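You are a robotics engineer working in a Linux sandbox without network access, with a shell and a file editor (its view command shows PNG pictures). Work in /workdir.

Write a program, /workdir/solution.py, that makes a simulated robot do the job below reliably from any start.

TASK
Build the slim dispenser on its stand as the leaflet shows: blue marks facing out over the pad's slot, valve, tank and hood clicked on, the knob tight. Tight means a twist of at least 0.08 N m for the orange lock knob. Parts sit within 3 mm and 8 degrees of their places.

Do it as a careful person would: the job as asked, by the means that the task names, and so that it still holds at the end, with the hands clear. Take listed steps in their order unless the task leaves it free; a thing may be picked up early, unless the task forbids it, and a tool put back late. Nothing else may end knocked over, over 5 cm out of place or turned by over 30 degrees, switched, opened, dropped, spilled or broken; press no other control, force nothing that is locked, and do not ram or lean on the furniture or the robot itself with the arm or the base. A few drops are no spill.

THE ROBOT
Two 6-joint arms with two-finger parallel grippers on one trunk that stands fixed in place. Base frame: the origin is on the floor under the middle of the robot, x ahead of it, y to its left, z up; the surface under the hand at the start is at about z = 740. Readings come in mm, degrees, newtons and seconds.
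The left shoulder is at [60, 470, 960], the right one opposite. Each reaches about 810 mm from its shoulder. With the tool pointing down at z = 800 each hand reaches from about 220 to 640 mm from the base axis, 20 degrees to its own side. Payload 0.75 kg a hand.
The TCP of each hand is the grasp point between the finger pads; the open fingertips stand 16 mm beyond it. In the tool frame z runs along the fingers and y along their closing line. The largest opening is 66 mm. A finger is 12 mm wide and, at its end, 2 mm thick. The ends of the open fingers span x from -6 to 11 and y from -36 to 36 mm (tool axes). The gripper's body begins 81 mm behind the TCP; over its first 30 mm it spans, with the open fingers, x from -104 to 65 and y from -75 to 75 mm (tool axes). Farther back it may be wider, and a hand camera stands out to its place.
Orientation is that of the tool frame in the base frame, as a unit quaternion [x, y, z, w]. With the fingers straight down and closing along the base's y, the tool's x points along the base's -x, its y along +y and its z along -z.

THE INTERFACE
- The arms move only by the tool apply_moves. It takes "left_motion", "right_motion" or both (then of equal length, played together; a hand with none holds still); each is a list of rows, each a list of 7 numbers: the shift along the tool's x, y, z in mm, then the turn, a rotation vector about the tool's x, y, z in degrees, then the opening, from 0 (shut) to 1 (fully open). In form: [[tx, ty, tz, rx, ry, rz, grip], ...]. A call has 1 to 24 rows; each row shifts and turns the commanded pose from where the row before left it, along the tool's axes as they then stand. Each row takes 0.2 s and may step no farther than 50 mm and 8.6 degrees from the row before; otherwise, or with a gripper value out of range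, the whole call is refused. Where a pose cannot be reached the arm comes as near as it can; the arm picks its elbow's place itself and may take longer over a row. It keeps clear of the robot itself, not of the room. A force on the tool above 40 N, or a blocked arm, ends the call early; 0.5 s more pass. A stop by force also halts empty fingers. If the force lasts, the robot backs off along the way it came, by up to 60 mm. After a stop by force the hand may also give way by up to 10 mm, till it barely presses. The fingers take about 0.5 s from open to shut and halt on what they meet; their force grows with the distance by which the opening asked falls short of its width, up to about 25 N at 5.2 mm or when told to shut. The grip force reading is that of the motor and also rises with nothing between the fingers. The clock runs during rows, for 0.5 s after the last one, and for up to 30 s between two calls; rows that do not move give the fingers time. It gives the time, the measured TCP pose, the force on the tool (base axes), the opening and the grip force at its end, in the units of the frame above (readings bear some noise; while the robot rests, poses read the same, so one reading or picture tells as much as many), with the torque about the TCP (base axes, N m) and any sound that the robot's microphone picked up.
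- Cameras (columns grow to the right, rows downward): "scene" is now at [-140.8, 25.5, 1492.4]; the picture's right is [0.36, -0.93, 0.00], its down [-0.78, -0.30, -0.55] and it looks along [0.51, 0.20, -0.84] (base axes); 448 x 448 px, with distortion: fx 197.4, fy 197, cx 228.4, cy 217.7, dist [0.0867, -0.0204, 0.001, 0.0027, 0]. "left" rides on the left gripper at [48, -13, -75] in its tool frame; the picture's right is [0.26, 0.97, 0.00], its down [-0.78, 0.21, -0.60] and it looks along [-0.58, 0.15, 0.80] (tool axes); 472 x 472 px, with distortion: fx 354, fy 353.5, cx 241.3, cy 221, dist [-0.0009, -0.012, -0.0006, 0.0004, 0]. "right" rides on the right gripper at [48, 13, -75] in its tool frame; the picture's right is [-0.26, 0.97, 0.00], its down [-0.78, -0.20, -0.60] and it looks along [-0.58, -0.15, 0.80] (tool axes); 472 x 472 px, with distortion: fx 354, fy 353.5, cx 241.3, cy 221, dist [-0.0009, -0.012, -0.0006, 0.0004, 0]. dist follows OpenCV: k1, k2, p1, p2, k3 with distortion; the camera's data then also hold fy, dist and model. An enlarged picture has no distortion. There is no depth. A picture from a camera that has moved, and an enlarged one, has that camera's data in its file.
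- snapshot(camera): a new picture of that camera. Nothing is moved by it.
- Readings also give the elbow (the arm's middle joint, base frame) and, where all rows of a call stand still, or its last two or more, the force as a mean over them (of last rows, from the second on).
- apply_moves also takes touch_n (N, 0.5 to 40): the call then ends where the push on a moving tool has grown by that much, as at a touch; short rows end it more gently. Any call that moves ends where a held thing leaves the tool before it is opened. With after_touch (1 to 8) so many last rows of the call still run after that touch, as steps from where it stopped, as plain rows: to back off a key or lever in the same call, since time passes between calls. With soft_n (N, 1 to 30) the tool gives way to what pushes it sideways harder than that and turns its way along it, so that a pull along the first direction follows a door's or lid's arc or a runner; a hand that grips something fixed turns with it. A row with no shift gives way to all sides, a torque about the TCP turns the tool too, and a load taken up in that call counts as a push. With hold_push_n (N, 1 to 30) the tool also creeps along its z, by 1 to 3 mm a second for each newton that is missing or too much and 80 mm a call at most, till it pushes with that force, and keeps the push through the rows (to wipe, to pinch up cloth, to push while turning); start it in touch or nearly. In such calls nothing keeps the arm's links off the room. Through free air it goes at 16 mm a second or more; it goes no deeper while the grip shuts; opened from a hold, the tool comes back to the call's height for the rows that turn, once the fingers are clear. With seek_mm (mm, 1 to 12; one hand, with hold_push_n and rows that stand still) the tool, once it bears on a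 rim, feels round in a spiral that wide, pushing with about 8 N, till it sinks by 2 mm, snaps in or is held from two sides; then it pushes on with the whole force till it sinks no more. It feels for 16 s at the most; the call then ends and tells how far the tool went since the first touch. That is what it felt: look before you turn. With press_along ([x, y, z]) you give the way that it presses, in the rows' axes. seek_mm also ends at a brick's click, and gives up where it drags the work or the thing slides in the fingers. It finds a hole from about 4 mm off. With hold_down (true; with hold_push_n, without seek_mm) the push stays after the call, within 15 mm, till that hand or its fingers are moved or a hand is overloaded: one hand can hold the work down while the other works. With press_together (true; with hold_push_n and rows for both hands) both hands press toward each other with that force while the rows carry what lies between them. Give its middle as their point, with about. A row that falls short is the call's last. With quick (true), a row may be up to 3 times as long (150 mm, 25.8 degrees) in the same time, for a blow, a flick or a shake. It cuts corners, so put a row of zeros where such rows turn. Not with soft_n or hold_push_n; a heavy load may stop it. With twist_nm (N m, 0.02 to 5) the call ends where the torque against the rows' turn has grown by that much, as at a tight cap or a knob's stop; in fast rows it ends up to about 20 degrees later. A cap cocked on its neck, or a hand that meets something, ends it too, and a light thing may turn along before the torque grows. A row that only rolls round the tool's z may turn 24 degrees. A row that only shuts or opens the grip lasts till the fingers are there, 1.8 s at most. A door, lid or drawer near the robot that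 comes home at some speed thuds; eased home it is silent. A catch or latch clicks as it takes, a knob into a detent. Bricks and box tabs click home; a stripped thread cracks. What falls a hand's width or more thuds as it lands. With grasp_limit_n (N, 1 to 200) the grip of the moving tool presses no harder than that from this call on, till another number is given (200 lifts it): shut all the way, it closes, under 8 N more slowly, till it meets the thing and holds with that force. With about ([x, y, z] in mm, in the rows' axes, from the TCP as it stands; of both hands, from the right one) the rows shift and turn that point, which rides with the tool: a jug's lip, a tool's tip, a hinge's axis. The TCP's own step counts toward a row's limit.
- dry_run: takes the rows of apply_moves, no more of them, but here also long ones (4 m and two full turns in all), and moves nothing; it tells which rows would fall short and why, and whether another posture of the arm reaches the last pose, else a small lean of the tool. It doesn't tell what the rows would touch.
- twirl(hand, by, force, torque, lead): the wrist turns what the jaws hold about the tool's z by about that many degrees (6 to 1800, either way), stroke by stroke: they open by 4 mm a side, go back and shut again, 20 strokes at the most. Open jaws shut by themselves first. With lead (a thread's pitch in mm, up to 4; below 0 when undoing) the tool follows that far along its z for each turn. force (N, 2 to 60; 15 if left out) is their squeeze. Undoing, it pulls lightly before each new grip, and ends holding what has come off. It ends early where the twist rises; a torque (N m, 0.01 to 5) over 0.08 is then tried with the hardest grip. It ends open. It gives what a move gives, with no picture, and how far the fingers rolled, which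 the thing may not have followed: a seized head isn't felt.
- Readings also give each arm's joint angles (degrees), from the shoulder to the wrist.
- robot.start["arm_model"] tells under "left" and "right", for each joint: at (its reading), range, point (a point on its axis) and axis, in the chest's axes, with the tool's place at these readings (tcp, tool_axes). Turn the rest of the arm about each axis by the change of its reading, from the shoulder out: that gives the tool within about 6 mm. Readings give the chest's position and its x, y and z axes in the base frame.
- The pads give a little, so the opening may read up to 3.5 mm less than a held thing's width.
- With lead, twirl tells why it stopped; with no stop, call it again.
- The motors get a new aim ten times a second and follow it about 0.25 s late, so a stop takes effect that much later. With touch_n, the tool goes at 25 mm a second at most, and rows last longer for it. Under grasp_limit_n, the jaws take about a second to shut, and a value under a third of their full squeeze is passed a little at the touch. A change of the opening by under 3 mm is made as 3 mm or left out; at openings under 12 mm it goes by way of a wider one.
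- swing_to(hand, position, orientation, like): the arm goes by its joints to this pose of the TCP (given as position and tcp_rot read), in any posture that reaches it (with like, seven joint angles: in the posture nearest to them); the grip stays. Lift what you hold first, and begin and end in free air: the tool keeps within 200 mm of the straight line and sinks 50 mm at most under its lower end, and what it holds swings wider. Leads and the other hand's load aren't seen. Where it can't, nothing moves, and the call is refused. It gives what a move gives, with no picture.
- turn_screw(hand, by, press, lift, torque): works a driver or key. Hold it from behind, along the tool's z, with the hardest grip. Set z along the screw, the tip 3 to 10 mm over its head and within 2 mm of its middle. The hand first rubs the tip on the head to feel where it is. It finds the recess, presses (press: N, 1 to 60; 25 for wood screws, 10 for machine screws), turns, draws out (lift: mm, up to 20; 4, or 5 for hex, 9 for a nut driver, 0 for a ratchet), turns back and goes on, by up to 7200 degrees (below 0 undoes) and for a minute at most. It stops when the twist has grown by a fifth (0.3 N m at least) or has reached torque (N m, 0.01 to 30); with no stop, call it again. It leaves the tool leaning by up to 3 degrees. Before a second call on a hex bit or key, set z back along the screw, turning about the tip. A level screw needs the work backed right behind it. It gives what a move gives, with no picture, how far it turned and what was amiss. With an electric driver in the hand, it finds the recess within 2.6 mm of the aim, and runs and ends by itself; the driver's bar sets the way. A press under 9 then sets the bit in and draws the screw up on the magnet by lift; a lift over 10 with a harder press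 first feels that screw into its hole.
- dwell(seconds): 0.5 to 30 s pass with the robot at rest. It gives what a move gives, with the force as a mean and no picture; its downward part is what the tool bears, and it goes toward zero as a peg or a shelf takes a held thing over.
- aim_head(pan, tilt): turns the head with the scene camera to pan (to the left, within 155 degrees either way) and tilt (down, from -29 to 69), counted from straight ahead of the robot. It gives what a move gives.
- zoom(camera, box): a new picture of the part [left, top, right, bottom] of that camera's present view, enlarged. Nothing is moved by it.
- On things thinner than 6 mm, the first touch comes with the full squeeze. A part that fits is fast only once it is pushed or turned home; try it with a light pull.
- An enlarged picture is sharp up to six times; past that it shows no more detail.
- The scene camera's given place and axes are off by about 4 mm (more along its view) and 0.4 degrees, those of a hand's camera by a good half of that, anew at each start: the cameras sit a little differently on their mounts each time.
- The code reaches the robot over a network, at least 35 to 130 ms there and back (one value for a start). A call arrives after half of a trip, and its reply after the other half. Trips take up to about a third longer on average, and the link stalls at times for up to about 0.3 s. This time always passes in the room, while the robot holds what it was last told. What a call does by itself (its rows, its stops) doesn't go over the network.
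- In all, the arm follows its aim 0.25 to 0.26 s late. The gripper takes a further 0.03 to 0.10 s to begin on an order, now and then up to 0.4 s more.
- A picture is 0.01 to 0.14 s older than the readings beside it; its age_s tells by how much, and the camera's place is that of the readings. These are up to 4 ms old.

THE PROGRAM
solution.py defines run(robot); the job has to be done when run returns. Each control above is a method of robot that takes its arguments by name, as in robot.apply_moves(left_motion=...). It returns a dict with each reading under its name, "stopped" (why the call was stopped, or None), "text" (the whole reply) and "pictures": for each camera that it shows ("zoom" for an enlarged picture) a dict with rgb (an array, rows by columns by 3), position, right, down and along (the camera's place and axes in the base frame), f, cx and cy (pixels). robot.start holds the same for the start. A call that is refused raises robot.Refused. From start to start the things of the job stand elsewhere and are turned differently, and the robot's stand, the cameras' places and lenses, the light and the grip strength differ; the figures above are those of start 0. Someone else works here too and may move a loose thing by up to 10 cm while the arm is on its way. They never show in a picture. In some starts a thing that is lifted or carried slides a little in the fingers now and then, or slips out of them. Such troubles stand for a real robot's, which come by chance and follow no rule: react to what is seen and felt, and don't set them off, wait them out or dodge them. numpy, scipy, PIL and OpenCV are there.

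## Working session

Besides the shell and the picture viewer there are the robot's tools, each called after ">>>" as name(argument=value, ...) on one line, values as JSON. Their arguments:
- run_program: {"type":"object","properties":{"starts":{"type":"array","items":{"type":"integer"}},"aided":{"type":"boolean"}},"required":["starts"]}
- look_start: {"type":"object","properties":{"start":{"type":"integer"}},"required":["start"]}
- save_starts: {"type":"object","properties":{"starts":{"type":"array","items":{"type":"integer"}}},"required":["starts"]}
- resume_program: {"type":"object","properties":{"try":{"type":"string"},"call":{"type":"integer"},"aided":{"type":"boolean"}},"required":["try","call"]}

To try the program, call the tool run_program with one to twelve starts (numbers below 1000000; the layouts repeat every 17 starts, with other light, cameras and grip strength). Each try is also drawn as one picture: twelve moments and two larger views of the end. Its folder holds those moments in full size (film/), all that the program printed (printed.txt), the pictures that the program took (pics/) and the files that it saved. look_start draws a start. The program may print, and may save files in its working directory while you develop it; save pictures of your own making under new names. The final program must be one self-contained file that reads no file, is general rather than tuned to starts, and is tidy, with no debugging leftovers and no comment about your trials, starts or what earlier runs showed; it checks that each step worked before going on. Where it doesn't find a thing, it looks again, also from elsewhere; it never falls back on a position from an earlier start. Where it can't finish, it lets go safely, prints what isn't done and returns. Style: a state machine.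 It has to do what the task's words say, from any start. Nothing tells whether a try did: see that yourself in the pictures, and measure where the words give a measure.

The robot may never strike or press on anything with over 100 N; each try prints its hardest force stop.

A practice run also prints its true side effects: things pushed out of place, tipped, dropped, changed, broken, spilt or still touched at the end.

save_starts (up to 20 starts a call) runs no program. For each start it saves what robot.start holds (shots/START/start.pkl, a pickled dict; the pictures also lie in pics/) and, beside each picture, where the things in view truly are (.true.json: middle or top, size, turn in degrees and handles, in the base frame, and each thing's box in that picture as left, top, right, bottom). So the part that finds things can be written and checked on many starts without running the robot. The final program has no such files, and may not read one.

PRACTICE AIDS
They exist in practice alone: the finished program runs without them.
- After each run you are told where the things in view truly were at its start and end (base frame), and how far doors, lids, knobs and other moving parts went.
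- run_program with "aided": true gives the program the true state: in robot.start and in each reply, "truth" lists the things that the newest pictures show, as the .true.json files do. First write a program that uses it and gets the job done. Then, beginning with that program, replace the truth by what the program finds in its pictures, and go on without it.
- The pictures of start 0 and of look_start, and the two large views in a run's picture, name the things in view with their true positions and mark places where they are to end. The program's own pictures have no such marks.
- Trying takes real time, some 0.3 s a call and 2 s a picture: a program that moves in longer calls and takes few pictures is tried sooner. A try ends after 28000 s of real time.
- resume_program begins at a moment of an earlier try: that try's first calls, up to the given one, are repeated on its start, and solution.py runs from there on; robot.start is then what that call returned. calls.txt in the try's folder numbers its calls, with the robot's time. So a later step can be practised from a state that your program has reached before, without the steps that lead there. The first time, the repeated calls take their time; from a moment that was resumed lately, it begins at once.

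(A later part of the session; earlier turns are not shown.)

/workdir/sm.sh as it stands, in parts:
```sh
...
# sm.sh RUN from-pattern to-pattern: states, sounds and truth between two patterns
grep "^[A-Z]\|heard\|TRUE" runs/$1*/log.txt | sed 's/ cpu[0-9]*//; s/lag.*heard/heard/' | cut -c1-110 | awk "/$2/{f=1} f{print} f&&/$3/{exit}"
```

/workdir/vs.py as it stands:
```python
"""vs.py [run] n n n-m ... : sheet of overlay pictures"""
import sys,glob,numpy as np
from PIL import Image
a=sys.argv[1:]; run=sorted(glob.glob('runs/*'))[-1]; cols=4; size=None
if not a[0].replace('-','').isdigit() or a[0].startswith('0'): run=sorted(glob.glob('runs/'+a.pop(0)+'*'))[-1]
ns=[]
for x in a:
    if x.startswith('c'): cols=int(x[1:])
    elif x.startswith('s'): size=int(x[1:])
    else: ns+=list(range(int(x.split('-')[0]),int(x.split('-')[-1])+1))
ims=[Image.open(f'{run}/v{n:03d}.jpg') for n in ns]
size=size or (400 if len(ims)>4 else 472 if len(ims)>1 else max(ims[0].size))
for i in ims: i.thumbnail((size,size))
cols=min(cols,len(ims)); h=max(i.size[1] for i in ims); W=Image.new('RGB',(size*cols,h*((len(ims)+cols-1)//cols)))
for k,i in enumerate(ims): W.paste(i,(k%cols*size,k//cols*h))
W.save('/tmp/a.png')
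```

>>> run_program(starts=[81,82,83,84,85,86,87,88,89,90,91,93], aided=true)

```text
start 81: the program ran to its end; ended at 688 s after 462 calls; force stops 0; side effects: none; picture: runs/065_start81/film.png
truly, at the start (base frame, mm): white nozzle middle [401.0, 99.0, 760.0], turned 37.0 degrees; blue pump middle [375.0, -250.0, 784.0], turned -90.0 degrees; grey push pad middle [485.0, -205.0, 775.0], turned -90.0 degrees; yellow strainer middle [327.0, 113.0, 758.0], turned 143.0 degrees; red valve middle [375.0, -300.0, 776.0], turned -90.0 degrees; dispenser tank body middle [509.0, 171.0, 768.0], turned -54.0 degrees; tank hood middle [324.0, 210.0, 757.0], turned 133.0 degrees; orange lock knob middle [496.0, 45.0, 747.0], turned 81.0 degrees; dispenser leaflet middle [689.0, -60.0, 873.0], turned -90.0 degrees
truly, at the end (base frame, mm): white nozzle middle [470.0, -59.0, 782.0], turned 97.0 degrees; blue pump middle [375.0, -250.0, 784.0], turned -90.0 degrees; grey push pad middle [485.0, -205.0, 775.0], turned -90.0 degrees; yellow strainer middle [327.0, 113.0, 758.0], turned 143.0 degrees; red valve middle [375.0, -300.0, 776.0], turned -90.0 degrees; dispenser tank body middle [509.0, 171.0, 768.0], turned -54.0 degrees; tank hood middle [324.0, 210.0, 757.0], turned 133.0 degrees; orange lock knob middle [496.0, 45.0, 747.0], turned 81.0 degrees; chrome push cap middle [490.0, 590.0, 861.0], turned -90.0 degrees; blue cartridge middle [450.0, 420.0, 772.0], turned -90.0 degrees
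truly, parts that move: light switch rocker turns from -7 (shut) to 7 (open) degrees: 7 at the start, 7 to 7 on the way, 7 at the end
Not fitted: pump, valve, tank, pad, strainer, hood, knob; the pump is nowhere to be seen.
snaps 0 pops 0 unheard 0 twists [] strokes 0 0
SETBACKS | approach:the pump is not where it was | scout:the pump is nowhere to be seen | scout:the pump is nowhere to be seen | scout:the pump is nowhere to be seen | scout:the pump is nowhere to be seen | scout:the pump is nowhere to be seen | scout:the pump is nowhere to be seen | scout:the pump is nowhere to be seen | scout:the pump is nowhere to be seen | scout:the pump is nowhere to be seen

start 82: the program ran to its end; ended at 1278 s after 1004 calls; force stops 0; side effects: none; picture: runs/065_start82/film.png
truly, at the start (base frame, mm): white nozzle middle [383.0, 86.0, 760.0], turned -67.0 degrees; blue pump middle [375.0, -150.0, 784.0], turned -90.0 degrees; grey push pad middle [485.0, -105.0, 775.0], turned -90.0 degrees; yellow strainer middle [376.0, 188.0, 758.0], turned 66.0 degrees; red valve middle [375.0, -200.0, 776.0], turned -90.0 degrees; dispenser tank body middle [501.0, 142.0, 768.0], turned 159.0 degrees; tank hood middle [426.0, 355.0, 757.0], turned 118.0 degrees; orange lock knob middle [480.0, 260.0, 747.0], turned 73.0 degrees
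truly, at the end (base frame, mm): white nozzle middle [470.0, 40.0, 782.0], turned -101.0 degrees; grey push pad middle [429.0, 40.0, 807.0], turned -90.0 degrees; yellow strainer middle [470.0, 41.0, 919.0], turned -42.0 degrees; dispenser tank body middle [470.0, 40.0, 852.0], turned -91.0 degrees; tank hood middle [470.0, 40.0, 935.0], turned -91.0 degrees; orange lock knob middle [470.0, 40.0, 950.0], turned 168.0 degrees; blue cartridge middle [450.0, 520.0, 772.0], turned -90.0 degrees; chrome push cap middle [490.0, 690.0, 861.0], turned -90.0 degrees
truly, parts that move: light switch rocker turns from -7 (shut) to 7 (open) degrees: 7 at the start, 7 to 7 on the way, 7 at the end
The dispenser is built.
snaps 5 pops 2 unheard 0 twists [0.1, 0.1, 0.09, 0.14, 0.16, 0.17] strokes 22 6
SETBACKS | carry:the pump slipped | grasp:the strainer is not where it was | slid hood 0.62>0.73 1mm

start 83: the program ran to its end; ended at 1084 s after 825 calls; force stops 0; side effects: none; picture: runs/065_start83/film.png
truly, at the start (base frame, mm): white nozzle middle [420.0, -96.0, 760.0], turned 105.0 degrees; blue pump middle [375.0, -150.0, 784.0], turned -90.0 degrees; grey push pad middle [485.0, -105.0, 775.0], turned -90.0 degrees; yellow strainer middle [370.0, 196.0, 758.0], turned -91.0 degrees; red valve middle [375.0, -200.0, 776.0], turned -90.0 degrees; dispenser tank body middle [332.0, 41.0, 768.0], turned 60.0 degrees; tank hood middle [663.0, 275.0, 757.0], turned 18.0 degrees; orange lock knob middle [453.0, 245.0, 747.0], turned -69.0 degrees; dispenser leaflet middle [668.0, -1.0, 873.0], turned -86.0 degrees
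truly, at the end (base frame, mm): grey push pad middle [426.0, 40.0, 808.0], turned -90.0 degrees; yellow strainer middle [471.0, 41.0, 919.0], turned -159.0 degrees; dispenser tank body middle [470.0, 40.0, 852.0], turned -91.0 degrees; tank hood middle [470.0, 40.0, 935.0], turned 89.0 degrees; orange lock knob middle [470.0, 40.0, 950.0], turned -15.0 degrees; blue cartridge middle [450.0, 520.0, 772.0], turned -90.0 degrees; chrome push cap middle [490.0, 690.0, 861.0], turned -90.0 degrees
truly, parts that move: light switch rocker turns from -7 (shut) to 7 (open) degrees: 7 at the start, 7 to 7 on the way, 7 at the end
The dispenser is built.
snaps 6 pops 3 unheard 0 twists [0.09, 0.1, 0.13, 0.14, 0.12, 0.16] strokes 22 6

start 84: the program ran to its end; ended at 792 s after 494 calls; force stops 0; side effects: none; picture: runs/065_start84/film.png
truly, at the start (base frame, mm): white nozzle middle [315.0, -231.0, 760.0], turned -178.0 degrees; blue pump middle [375.0, -150.0, 784.0], turned -90.0 degrees; grey push pad middle [485.0, -105.0, 775.0], turned -90.0 degrees; yellow strainer middle [386.0, 269.0, 758.0], turned 108.0 degrees; red valve middle [375.0, -200.0, 776.0], turned -90.0 degrees; dispenser tank body middle [341.0, 92.0, 768.0], turned -71.0 degrees; tank hood middle [587.0, 337.0, 757.0], turned 4.0 degrees; orange lock knob middle [448.0, 133.0, 747.0], turned 141.0 degrees; dispenser leaflet middle [659.0, 33.0, 873.0], turned -98.0 degrees
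truly, at the end (base frame, mm): 
truly, parts that move: light switch rocker turns from -7 (shut) to 7 (open) degrees: 7 at the start, 7 to 7 on the way, 7 at the end
Not fitted: strainer, hood, knob; there is no place for the strainer.
snaps 2 pops 0 unheard 0 twists [] strokes 0 0
SETBACKS | lift:the nozzle slipped | slid tank 0.56>0.75 5mm | carry:the strainer slipped | carry:there is no place for the strainer | carry:there is no place for the strainer | carry:the strainer slipped | carry:there is no place for the strainer | carry:there is no place for the strainer | carry:there is no place for the strainer | carry:there is no place for the strainer | carry:there is no place for the strainer | carry:there is no place for the strainer | carry:there is no place for the strainer | carry:there is no place for the strainer | carry:there is no place for the strainer | carry:there is no place for the strainer

start 85: the program ran to its end; ended at 1177 s after 857 calls; force stops 0; side effects: none; picture: runs/065_start85/film.png
truly, at the start (base frame, mm): white nozzle middle [514.0, 60.0, 760.0], turned 84.0 degrees; blue pump middle [325.0, -100.0, 784.0], turned -90.0 degrees; grey push pad middle [435.0, -55.0, 775.0], turned -90.0 degrees; yellow strainer middle [294.0, 137.0, 758.0], turned -11.0 degrees; red valve middle [325.0, -150.0, 776.0], turned -90.0 degrees; dispenser tank body middle [354.0, 383.0, 768.0], turned -151.0 degrees; tank hood middle [438.0, 263.0, 757.0], turned 47.0 degrees; orange lock knob middle [500.0, 157.0, 747.0], turned 177.0 degrees; dispenser leaflet middle [639.0, 90.0, 873.0], turned -90.0 degrees
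truly, at the end (base frame, mm): white nozzle middle [420.0, 90.0, 782.0], turned -31.0 degrees; grey push pad middle [378.0, 90.0, 807.0], turned -89.0 degrees; yellow strainer middle [420.0, 90.0, 919.0], turned -48.0 degrees; dispenser tank body middle [420.0, 90.0, 852.0], turned -91.0 degrees; tank hood middle [420.0, 90.0, 935.0], turned -91.0 degrees; orange lock knob middle [420.0, 90.0, 950.0], turned -114.0 degrees; blue cartridge middle [400.0, 570.0, 772.0], turned -90.0 degrees; chrome push cap middle [440.0, 740.0, 861.0], turned -90.0 degrees
truly, parts that move: light switch rocker turns from -7 (shut) to 7 (open) degrees: 7 at the start, 7 to 7 on the way, 7 at the end
The dispenser is built.
snaps 5 pops 2 unheard 0 twists [0.1, 0.11, 0.17, 0.16] strokes 16 4
SETBACKS | grasp:the fingers missed the tank | grasp:the fingers missed the tank | carry:the tank faces the wrong way | wind:the knob is not on its seat | wind:the knob is not on its seat

start 86: the program ran to its end; ended at 1258 s after 1046 calls; force stops 0; side effects: none; picture: runs/065_start86/film.png
truly, at the start (base frame, mm): white nozzle middle [345.0, -232.0, 760.0], turned 177.0 degrees; blue pump middle [425.0, -200.0, 784.0], turned -90.0 degrees; grey push pad middle [535.0, -155.0, 775.0], turned -90.0 degrees; yellow strainer middle [549.0, -77.0, 758.0], turned -44.0 degrees; red valve middle [425.0, -250.0, 776.0], turned -90.0 degrees; dispenser tank body middle [422.0, 249.0, 768.0], turned 97.0 degrees; tank hood middle [537.0, 294.0, 757.0], turned 67.0 degrees; orange lock knob middle [393.0, 126.0, 747.0], turned -116.0 degrees; dispenser leaflet middle [695.0, 61.0, 873.0], turned -88.0 degrees
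truly, at the end (base frame, mm): grey push pad middle [479.0, -10.0, 807.0], turned -90.0 degrees; dispenser tank body middle [520.0, -10.0, 852.0], turned -90.0 degrees; tank hood middle [520.0, -10.0, 935.0], turned -89.0 degrees; orange lock knob middle [520.0, -10.0, 950.0], turned -25.0 degrees; blue cartridge middle [500.0, 470.0, 772.0], turned -90.0 degrees; chrome push cap middle [540.0, 640.0, 861.0], turned -90.0 degrees
truly, parts that move: light switch rocker turns from -7 (shut) to 7 (open) degrees: 7 at the start, 7 to 7 on the way, 7 at the end
The dispenser is built.
snaps 5 pops 2 unheard 0 twists [0.13, 0.13, 0.2, 0.14, 0.18] strokes 26 5
SETBACKS | grasp:the nozzle is not where it was | carry:the tank slipped | carry:the hood slipped

start 87: the program ran to its end; ended at 1155 s after 883 calls; force stops 0; side effects: none; picture: runs/065_start87/film.png
truly, at the start (base frame, mm): white nozzle middle [371.0, 28.0, 760.0], turned 140.0 degrees; blue pump middle [375.0, -150.0, 784.0], turned -90.0 degrees; grey push pad middle [485.0, -105.0, 775.0], turned -90.0 degrees; yellow strainer middle [548.0, -35.0, 758.0], turned 92.0 degrees; red valve middle [375.0, -200.0, 776.0], turned -90.0 degrees; dispenser tank body middle [491.0, 191.0, 768.0], turned 64.0 degrees; tank hood middle [577.0, 357.0, 757.0], turned -77.0 degrees; orange lock knob middle [370.0, 106.0, 747.0], turned 50.0 degrees; dispenser leaflet middle [695.0, 38.0, 873.0], turned -90.0 degrees
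truly, at the end (base frame, mm): white nozzle middle [470.0, 40.0, 782.0], turned -145.0 degrees; blue pump middle [471.0, 40.0, 812.0], turned 156.0 degrees; grey push pad middle [429.0, 40.0, 807.0], turned -90.0 degrees; yellow strainer middle [469.0, 40.0, 919.0], turned 53.0 degrees; dispenser tank body middle [470.0, 40.0, 852.0], turned -91.0 degrees; tank hood middle [470.0, 40.0, 935.0], turned -91.0 degrees; orange lock knob middle [470.0, 40.0, 950.0], turned 137.0 degrees; blue cartridge middle [450.0, 520.0, 772.0], turned -90.0 degrees; chrome push cap middle [490.0, 690.0, 861.0], turned -90.0 degrees
truly, parts that move: light switch rocker turns from -7 (shut) to 7 (open) degrees: 7 at the start, 7 to 7 on the way, 7 at the end
The dispenser is built.
snaps 5 pops 2 unheard 0 twists [0.13, 0.1, 0.17, 0.19] strokes 22 4
SETBACKS | lift:the tank does not show in the fingers | lift:the tank does not show in the fingers | align:the cameras disagree about the tank

start 88: the program ran to its end; ended at 1104 s after 880 calls; force stops 0; side effects: none; picture: runs/065_start88/film.png
truly, at the start (base frame, mm): white nozzle middle [583.0, -214.0, 760.0], turned 34.0 degrees; blue pump middle [425.0, -200.0, 784.0], turned -90.0 degrees; grey push pad middle [535.0, -155.0, 775.0], turned -90.0 degrees; yellow strainer middle [414.0, -80.0, 758.0], turned 160.0 degrees; red valve middle [425.0, -250.0, 776.0], turned -90.0 degrees; dispenser tank body middle [376.0, 305.0, 768.0], turned -2.0 degrees; tank hood middle [507.0, 302.0, 757.0], turned 7.0 degrees; orange lock knob middle [357.0, 119.0, 747.0], turned 76.0 degrees
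truly, at the end (base frame, mm): grey push pad middle [477.0, -10.0, 808.0], turned -90.0 degrees; yellow strainer middle [520.0, -9.0, 919.0], turned -129.0 degrees; dispenser tank body middle [520.0, -10.0, 852.0], turned -91.0 degrees; tank hood middle [520.0, -10.0, 935.0], turned -91.0 degrees; orange lock knob middle [520.0, -10.0, 950.0], turned 173.0 degrees; blue cartridge middle [500.0, 470.0, 772.0], turned -90.0 degrees; chrome push cap middle [540.0, 640.0, 861.0], turned -90.0 degrees
truly, parts that move: light switch rocker turns from -7 (shut) to 7 (open) degrees: 7 at the start, 7 to 7 on the way, 7 at the end
The dispenser is built.
snaps 5 pops 2 unheard 0 twists [0.08, 0.18, 0.16] strokes 26 3
SETBACKS | grasp:the fingers missed the tank | grasp:the fingers missed the tank

start 89: the program ran to its end; ended at 1210 s after 836 calls; force stops 0; side effects: none; picture: runs/065_start89/film.png
truly, at the start (base frame, mm): white nozzle middle [330.0, -211.0, 760.0], turned 49.0 degrees; blue pump middle [325.0, -100.0, 784.0], turned -90.0 degrees; grey push pad middle [435.0, -55.0, 775.0], turned -90.0 degrees; yellow strainer middle [293.0, 27.0, 758.0], turned -18.0 degrees; red valve middle [325.0, -150.0, 776.0], turned -90.0 degrees; dispenser tank body middle [340.0, 264.0, 768.0], turned 67.0 degrees; tank hood middle [306.0, 119.0, 757.0], turned 44.0 degrees; orange lock knob middle [465.0, 206.0, 747.0], turned -160.0 degrees; dispenser leaflet middle [639.0, 90.0, 873.0], turned -90.0 degrees
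truly, at the end (base frame, mm): blue pump middle [420.0, 90.0, 812.0], turned 7.0 degrees; grey push pad middle [377.0, 90.0, 808.0], turned -90.0 degrees; yellow strainer middle [420.0, 89.0, 919.0], turned -98.0 degrees; red valve middle [420.0, 90.0, 832.0], turned -159.0 degrees; dispenser tank body middle [420.0, 90.0, 852.0], turned -91.0 degrees; tank hood middle [420.0, 90.0, 935.0], turned 89.0 degrees; orange lock knob middle [420.0, 90.0, 950.0], turned -71.0 degrees; blue cartridge middle [400.0, 570.0, 772.0], turned -90.0 degrees; chrome push cap middle [440.0, 740.0, 861.0], turned -90.0 degrees
truly, parts that move: light switch rocker turns from -7 (shut) to 7 (open) degrees: 7 at the start, 7 to 7 on the way, 7 at the end
The dispenser is built.
snaps 5 pops 2 unheard 0 twists [0.11, 0.11, 0.16, 0.16] strokes 16 4
SETBACKS | carry:the tank faces the wrong way | survey:the left arm was stopped: left hand out of reach, approached

start 90: the program ran to its end; ended at 1108 s after 849 calls; force stops 0; side effects: none; picture: runs/065_start90/film.png
truly, at the start (base frame, mm): white nozzle middle [510.0, -241.0, 760.0], turned 144.0 degrees; blue pump middle [425.0, -200.0, 784.0], turned -90.0 degrees; grey push pad middle [535.0, -155.0, 775.0], turned -90.0 degrees; yellow strainer middle [701.0, 289.0, 758.0], turned 122.0 degrees; red valve middle [425.0, -250.0, 776.0], turned -90.0 degrees; dispenser tank body middle [387.0, 56.0, 768.0], turned -179.0 degrees; tank hood middle [405.0, 367.0, 757.0], turned 54.0 degrees; orange lock knob middle [513.0, 101.0, 747.0], turned 19.0 degrees
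truly, at the end (base frame, mm): grey push pad middle [479.0, -10.0, 807.0], turned -90.0 degrees; yellow strainer middle [521.0, -10.0, 919.0], turned 96.0 degrees; dispenser tank body middle [520.0, -10.0, 852.0], turned -91.0 degrees; tank hood middle [520.0, -10.0, 935.0], turned -91.0 degrees; orange lock knob middle [520.0, -10.0, 950.0], turned 73.0 degrees; chrome push cap middle [540.0, 640.0, 861.0], turned -90.0 degrees; blue cartridge middle [500.0, 470.0, 772.0], turned -90.0 degrees
truly, parts that move: light switch rocker turns from -7 (shut) to 7 (open) degrees: 7 at the start, 7 to 7 on the way, 7 at the end
The dispenser is built.
snaps 6 pops 2 unheard -1 twists [0.07, 0.12, 0.14, 0.1, 0.18, 0.18] strokes 26 7

start 91: the program ran to its end; ended at 1217 s after 892 calls; force stops 0; side effects: none; picture: runs/065_start91/film.png
truly, at the start (base frame, mm): white nozzle middle [253.0, 210.0, 760.0], turned -94.0 degrees; blue pump middle [325.0, -100.0, 784.0], turned -90.0 degrees; grey push pad middle [435.0, -55.0, 775.0], turned -90.0 degrees; yellow strainer middle [500.0, 15.0, 758.0], turned 102.0 degrees; red valve middle [325.0, -150.0, 776.0], turned -90.0 degrees; dispenser tank body middle [282.0, 368.0, 768.0], turned 73.0 degrees; tank hood middle [336.0, 216.0, 757.0], turned -122.0 degrees; orange lock knob middle [321.0, 37.0, 747.0], turned -151.0 degrees; dispenser leaflet middle [639.0, 90.0, 873.0], turned -90.0 degrees
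truly, at the end (base frame, mm): grey push pad middle [379.0, 90.0, 807.0], turned -90.0 degrees; yellow strainer middle [420.0, 90.0, 919.0], turned 71.0 degrees; dispenser tank body middle [420.0, 90.0, 852.0], turned -91.0 degrees; tank hood middle [420.0, 90.0, 935.0], turned -91.0 degrees; orange lock knob middle [420.0, 90.0, 950.0], turned -169.0 degrees; blue cartridge middle [400.0, 570.0, 772.0], turned -90.0 degrees; chrome push cap middle [440.0, 740.0, 861.0], turned -90.0 degrees
truly, parts that move: light switch rocker turns from -7 (shut) to 7 (open) degrees: 7 at the start, 7 to 7 on the way, 7 at the end
The dispenser is built.
snaps 5 pops 2 unheard 0 twists [0.11, 0.08, 0.14, 0.17, 0.17] strokes 16 5
SETBACKS | align:the cameras disagree about the tank | lift:the tank does not show in the fingers | lift:the tank does not show in the fingers | carry:the strainer slipped | slid hood 0.53>0.80 6mm | lift:the knob slipped

start 93: the program ran to its end; ended at 1150 s after 922 calls; force stops 0; side effects: none; picture: runs/065_start93/film.png
truly, at the start (base frame, mm): white nozzle middle [282.0, -152.0, 760.0], turned -146.0 degrees; blue pump middle [325.0, -100.0, 784.0], turned -90.0 degrees; grey push pad middle [435.0, -55.0, 775.0], turned -90.0 degrees; yellow strainer middle [302.0, 195.0, 758.0], turned 159.0 degrees; red valve middle [325.0, -150.0, 776.0], turned -90.0 degrees; dispenser tank body middle [292.0, 76.0, 768.0], turned -15.0 degrees; tank hood middle [461.0, 192.0, 757.0], turned -180.0 degrees; orange lock knob middle [400.0, 227.0, 747.0], turned -161.0 degrees; dispenser leaflet middle [628.0, 104.0, 873.0], turned -88.0 degrees
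truly, at the end (base frame, mm): grey push pad middle [379.0, 90.0, 807.0], turned -90.0 degrees; yellow strainer middle [420.0, 91.0, 919.0], turned 97.0 degrees; dispenser tank body middle [420.0, 90.0, 852.0], turned -91.0 degrees; tank hood middle [420.0, 90.0, 935.0], turned -91.0 degrees; orange lock knob middle [420.0, 90.0, 950.0], turned -28.0 degrees; blue cartridge middle [400.0, 570.0, 772.0], turned -90.0 degrees; chrome push cap middle [440.0, 740.0, 861.0], turned -90.0 degrees
truly, parts that move: light switch rocker turns from -7 (shut) to 7 (open) degrees: 7 at the start, 7 to 7 on the way, 7 at the end
The dispenser is built.
snaps 5 pops 2 unheard 0 twists [0.16, 0.17] strokes 16 2
SETBACKS | insert:the nozzle does not go in
```

```bash
cd /workdir; grep -v "^  t" runs/065_start81/log.txt | cut -c1-170 | sed -n 1,22p; echo ...; awk '/APPROACH pump/{f=1} f' runs/065_start81/log.txt | grep -v "^  t" | cut -c1-170 | head -50
```

```text
WAKE cpu0 #0
   TRUE  valve(375, -300, 776, 0) body(509, 171, 768, 90) hood(324, 210, 757, 0) knob(496, 45, 747, 0, 81)
      fingers s=0.89 p=1.00 v=0.91 d=[ 0.3  0.2  0.3  0.  -0.1  0.1]
      fingers s=0.88 p=1.00 v=0.90 d=[-0.2 -0.   0.5 -0.1  0.1 -0.2]
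      fingers s=0.57 p=1.00 v=0.94 d=[-2.9  2.5 -3.6 -0.2  0.2  0.3]
      fingers s=0.53 p=1.00 v=0.89 d=[-1.6  1.7  2.5  0.9 -0.3 -0.2]
SURVEY cpu1 #8
      seek stand True (0.68, array([476.5, -65.7, 766. ]), array([0., 0., 1.]))
      seek rack True (0.85, array([ 377.4, -253.9,  757.2]), array([-0.,  0.,  1.]))
      seek holder True (0.81, array([ 486.6, -208.3,  750.3]), array([0., 0., 1.]))
      5 True pad s=0.92 p=1.00 v=0.78 d=[ 0.3 -0.2 -0.2 -0.2 -0.   0.1]  at[ 487.  -208.4  775.6]
      5 True pump s=0.73 p=1.00 v=1.00 d=[-0.1  0.1 -0.  -0.1 -0.  -0. ]  at[ 376.5 -253.   784. ]
      5 True valve s=0.79 p=0.98 v=1.00 d=[ 0.2 -0.2  0.2  0.  -0.2 -0. ]  at[ 376.6 -303.2  775.7]
      seek tank True (0.81, array([511.3, 168.2, 767.9]), array([ 0.6, -0.8,  0. ]))
      seek hood True (0.87, array([325.9, 208.2, 757. ]), array([-0.,  0.,  1.]))
      seek strainer True (0.83, array([328.5, 111.3, 758.5]), array([0., 0., 1.]))
      seek nozzle True (0.79, array([401.7,  96.9, 760. ]), array([-0., -0.,  1.]))
      seek knob True (0.82, array([497.3,  42.6, 747. ]), array([-0.,  0.,  1.]))
PLAN cpu10 #18
APPROACH nozzle right 24 35 0.7 seat cpu10 #18
      6 True tank s=0.91 p=1.00 v=0.70 d=[-3.4  1.9  6.8  2.6  0.3 -2.3]  at[508.1 167.8 767.9]
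      6 True nozzle s=0.77 p=1.00 v=1.00 d=[-2.2 -1.4  1.7 -0.3  0.3 -0.4]  at[398.4  95.1 760.2]
...
APPROACH pump right 28 25 0.0 seat cpu21 #92
      34 False pump s=0.41 p=1.00 v=0.87 d=[-0.   0.4 -2.3  0.5 -0.2  0.4]  at[ 369.7 -256.4  784. ]
      34 True rack s=0.96 p=0.83 v=0.16 d=[-2.4  1.   0.3  0.1 -0.1  0.1] 
      34 True valve s=0.91 p=1.00 v=0.63 d=[-0.2  0.8  0.5 -1.  -0.1 -0.3]  at[ 368.  -306.2  775.8]
SETBACK the pump is not where it was
RECOVER cpu21 #95
SURVEY cpu21 #95
      35 True nozzle s=0.78 p=1.00 v=0.83 d=[-0.1  0.1 -0.  -0.   0.   0. ]  seat[-0.1  0.2 -0.1] [-0. -0.  0.]
      35 True tank s=0.85 p=1.00 v=1.00 d=[ 0.4  0.1 -0.5 -0.1 -0.4 -0. ]  at[507.2 164.7 767.7]
      35 True hood s=0.87 p=1.00 v=1.00 d=[ 0.   0.  -0.1 -0.   0.   0. ]  at[322.9 205.5 757. ]
      35 True pad s=0.93 p=1.00 v=0.77 d=[ 0.1 -0.1 -0.1 -0.  -0.   0. ]  at[ 478.7 -212.   775.6]
      35 True strainer s=0.83 p=1.00 v=1.00 d=[ 0.1 -0.1 -0.2 -0.   0.1  0.3]  at[324.8 108.1 758.5]
      35 True knob s=0.80 p=1.00 v=1.00 d=[-0.  -0.   0.   0.  -0.   0.3]  at[492.8  37.9 747. ]
      35 True valve s=0.79 p=0.98 v=1.00 d=[ 0.1 -0.  -0.   0.  -0.1 -0. ]  at[ 367.7 -306.1  775.8]
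      seek pump False None
SCOUT cpu23 #102
      36 True stand s=0.79 p=0.96 v=0.94 d=[ 1.3 -1.5 -0.8 -0.6 -0.2 -0. ] 
      seek pump False None
      38 True stand s=0.76 p=1.00 v=0.62 d=[-0.9  0.5 -0.9 -0.2  0.4  0.1] 
      seek pump False None
      40 True stand s=0.76 p=1.00 v=0.47 d=[ 8.  -4.4 12.9 -1.6 -1.4 -0.1] 
      seek pump False None
      42 True stand s=0.72 p=0.98 v=0.69 d=[ 2.6  5.   3.6 -0.1 -0.4 -0.2] 
      seek pump False None
      seek pump False None
      45 None stand 
      seek pump False None
      47 True stand s=0.79 p=1.00 v=0.16 d=[ 0.3  1.2 -0.2 -0.1  0.  -0. ] 
      seek pump False None
SETBACK the pump is nowhere to be seen
RECOVER cpu27 #136
SURVEY cpu27 #136
      49 True nozzle s=0.77 p=1.00 v=0.83 d=[-0.1  0.1 -0.  -0.   0.   0. ]  seat[-0.1  0.2 -0.1] [-0.  0.  0.]
      49 True tank s=0.85 p=1.00 v=1.00 d=[ 0.3  0.  -0.3 -0.  -0.3 -0. ]  at[504.4 169.1 767.7]
      49 True hood s=0.87 p=1.00 v=1.00 d=[ 0. -0. -0. -0.  0.  0.]  at[320.  209.2 757. ]
      49 True pad s=0.91 p=1.00 v=0.77 d=[ 0.1 -0.1 -0.1 -0.1 -0.   0. ]  at[ 477.4 -207.7  775.6]
      49 True strainer s=0.82 p=1.00 v=1.00 d=[ 0.2 -0.  -0.1 -0.1  0.1  0.4]  at[322.3 111.7 758.5]
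      49 True knob s=0.80 p=1.00 v=1.00 d=[ 0.   0.   0.  -0.  -0.   0.3]  at[490.4  42.2 747. ]
      49 True valve s=0.80 p=0.98 v=1.00 d=[ 0.  -0.  -0.   0.  -0.1 -0. ]  at[ 366.9 -302.4  775.8]
      seek pump False None
SCOUT cpu29 #142
      50 True stand s=0.79 p=0.96 v=0.94 d=[ 1.2 -2.  -0.4 -0.4 -0.2 -0. ] 
      seek pump False None
      52 True stand s=0.76 p=1.00 v=0.63 d=[-1.8 -1.1 -1.2 -0.3  0.5  0. ] 
      seek pump False None
      54 True stand s=0.71 p=0.96 v=0.68 d=[0.5 0.2 2.7 0.1 0.  0.2] 
      seek pump False None
      56 True stand s=0.70 p=0.98 v=0.73 d=[ 1.1  1.1  1.6 -0.1  0.1 -0.1] 
      seek pump False None
      seek pump False None
```

```bash
cd /workdir; awk '/APPROACH strainer/{f=1} f' runs/065_start84/log.txt | sed 's/lag\[[^]]*\]//' | cut -c1-190 | head -60; grep "heard\|^[A-Z]" runs/065_start90/log.txt | grep -B1 heard | sed 's/lag.*heard/heard/' | cut -c1-100
```

```text
APPROACH strainer left 40.6 25 0.1 seat cpu75 #374
  t435 l1 at[ 290.1  475.  1047.6]  F[1.9 0.5 0.3] w58.9    
  t440 l24 at[405.1 295.3 892.7]  F[-3.   1.5  0. ] w58.9    
  t441 l2 at[419.  285.7 855.8]  F[-2.7  1.3 -0.3] w58.9    
      138 True strainer s=0.74 p=1.00 v=1.00 d=[-2.  -3.  -1.9 -0.5  0.1 -0.1]  at[385.6 270.7 758.4]
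GRASP cpu76 #378
  t443 l4 at[400.8 276.4 813. ]  F[1.4 0.2 0.5] w58.9    
      139 True strainer s=0.71 p=1.00 v=1.00 d=[-0.   0.3  0.6  0.5 -0.2  0.3]  at[385.6 270.6 758.4]
  t445 l6 at[391.3 272.7 792.7]  F[ 1.1 -0.5  0.7] w58.9    
      140 True strainer s=0.70 p=1.00 v=1.00 d=[-0.  -0.   0.3  0.2  0.2  0.4]  at[385.6 270.5 758.4]
  t447 l3 at[387.  271.7 785.9]  F[ 1.7 -0.5  0.9] w58.9    
      141 True strainer s=0.71 p=1.00 v=1.00 d=[0.2 0.  0.5 0.1 0.1 0.2]  at[385.7 270.4 758.4]
  t448 l1 at[386.5 271.7 782.3]  F[0.5 0.5 0.5] w58.9    
  t449 l1 at[385.7 271.4 781.9]  F[ 1.2 -0.2  4.4] w39.5  {'grasp_limit_n': 200}  
      142 True strainer s=0.71 p=1.00 v=1.00 d=[-0.6 -0.1  0.1  0.3  0.2 -0.9]  at[385.2 270.4 758.6] inhand[-0.2  0.1 -0.2] [ 0.3  0.2 -0.5]
LIFT cpu76 #387
  t451 l5 at[384.6 270.7 814.9]  F[-0.2  0.3 -2.4] w39.5    
      143 True strainer s=0.69 p=1.00 v=0.98 d=[ 0.5  0.5  0.3  0.6 -0.2  0.1]  at[384.  269.8 791.9] inhand[ 0.2 -0.  -0.6] [ 0.7  0.6 -0.8]
CARRY cpu76 #389
  t454 l20 at[449.8 168.3 900.5]  F[ 0.4 -0.3 -0.7] w0.0   stopped in row 9 (left hand): the held thing left the tool; the commanded pose is now the measured one heard: thud 
SETBACK the strainer slipped
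RECOVER cpu77 #390
SURVEY cpu77 #391
  t460 l16 at[ 293.   472.7 1050.9]  F[ 1.6 -0.9  1.5] w0.0    
      144 True pad s=0.94 p=1.00 v=0.81 d=[ 0.1 -0.1  0.1 -0.   0.   0. ]  seat[ 0.3 -0.2  0.2] [-0.  0.  0.]
      144 True tank s=0.73 p=0.89 v=0.91 d=[ 0.   0.   0.   0.  -0.2  0. ]  seat[-0.   0.1  0.2] [0.1 0.2 0.7]
      144 None valve  seat[ 0.2 -0.1  0.2] [ 0.  0. -0.]
      144 None pump  seat[ 0.4 -0.3 -0.1] [-0.2 -0.2  0. ]
      144 None nozzle  seat[ 0.7  0.2 -0.5] [-0.2 -0.1  0. ]
      144 True hood s=0.87 p=1.00 v=1.00 d=[ 0.1  0.  -0.1 -0.1 -0.  -0. ]  at[588.3 339.6 756.9]
      144 True knob s=0.82 p=1.00 v=1.00 d=[-0.   0.   0.   0.  -0.   0.7]  at[449.8 134.6 747. ]
      seek strainer True (0.69, array([475.9, 288. , 758.5]), array([ 0.,  0., -1.]))
PLAN cpu79 #398
APPROACH strainer left 40.6 35 8.8 aside[  0.9 209.2  26.9] cpu81 #398
  t466 l1 at[ 291.1  473.3 1050.7]  F[0.7 0.  0.5] w58.9    
  t469 l14 at[499.7 329.2 809.7]  F[-4.4  0.9  1. ] w58.9    
      145 True strainer s=0.61 p=0.98 v=1.00 d=[ 2.4  1.6  4.1 -1.7  1.1  0.3]  at[477.7 289.7 758.6]
GRASP cpu81 #401
  t471 l3 at[493.7 316.3 781.9]  F[ 1.  -0.4  1.5] w58.9    
      146 True strainer s=0.59 p=0.93 v=1.00 d=[-0.2 -1.1 -0.5 -0.3  0.3  0.1]  at[477.7 289.4 758.6]
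  t473 l6 at[485.5 302.6 766.2]  F[-0.7  0.   1.7] w58.9    
      147 True strainer s=0.61 p=0.89 v=1.00 d=[-1.3 -0.8 -0.1  0.3  0.   0.1]  at[477.1 289.3 758.6]
  t475 l4 at[479.8 297.  755.3]  F[ 1.1 -0.2  1.3] w58.9    
      148 True strainer s=0.64 p=0.92 v=1.00 d=[-0.2 -0.6 -0.3 -0.3 -0.5 -0.2]  at[476.9 289.2 758.6]
  t476 l1 at[478.7 295.  752.6]  F[ 0.8 -0.5  0.6] w58.9    
  t477 l1 at[478.2 294.9 752.3]  F[-0.7  0.2  2.7] w39.7  {'grasp_limit_n': 200}  
      149 True strainer s=0.68 p=0.93 v=1.00 d=[ 0.2  0.  -0.1  2.4  0.3 -0.3]  at[477.1 289.1 758.5] inhand[-0.4  0.5 -1. ] [-1.2 -1.5 -0.6]
LIFT cpu82 #410
  t479 l5 at[476.8 295.2 783.6]  F[ 0.8  0.9 -2.5] w39.7    
      150 True strainer s=0.65 p=0.94 v=1.00 d=[-0.2 -0.3 -0.2 -1.   0.6 -0.9]  at[475.2 288.9 789.9] inhand[ 0.1  0.5 -0.5] [-1.5 -0.4  0. ]
CARRY cpu82 #412
SETBACK there is no place for the strainer
RECOVER cpu97 #412
LIFT cpu97 #412
      151 True strainer s=0.66 p=0.94 v=1.00 d=[ 0.1 -0.2 -0.  -0.8 -0.2  0.3]  at[475.2 288.7 789.9] inhand[ 0.3  0.2 -0.4] [-0.9  0.1  0.2]
CARRY cpu97 #413
SETBACK there is no place for the strainer
RECOVER cpu111 #413
LIFT cpu111 #413
      152 True strainer s=0.67 p=0.93 v=1.00 d=[ 0.1 -0.1  0.  -0.5 -0.3  0.1]  at[475.3 288.6 789.9] inhand[ 0.4 -0.1 -0.3] [-0.5  0.4  0.4]
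CLICK valve [0.7 1.4 0.7] 0 0 cpu37 #174
  t191 r4 at[517.8 -12.7 849.9] heard: snap 
--
CLICK tank [0.3 1.7 1.6] 1 0 cpu50 #247
  t272 r4 at[521.7 -31.5 931.3] heard: snap 
--
CLICK hood [0.2 1.6 1.1] 2 0 cpu107 #515
  t551 r4 at[509.4  -8.8 939.4] heard: snap, snap 
  t553 r4 at[509.1  -9.2 939.7] heard: pop 
RELEASE hood [ 1.  -0.9  0.4] 4 1 cpu107 #518
  t553 r1 at[510.   -9.6 940.9] heard: snap 
--
INSERT knob [ 1.6 10.4  0.4] 5 1 cpu117 #564
  t609 l1 at[512.5 -12.6 967.5] heard: pop 
--
PRESS knob [1.2 0.3 0.3] 5 2 cpu136 #826
  t1099 r4 at[515.4 -11.9 962.3] heard: snap 
```

```bash
cd /workdir; python vs.py 065_start81 3 4 34 33 c4 s400
```

```text
(no output)
```

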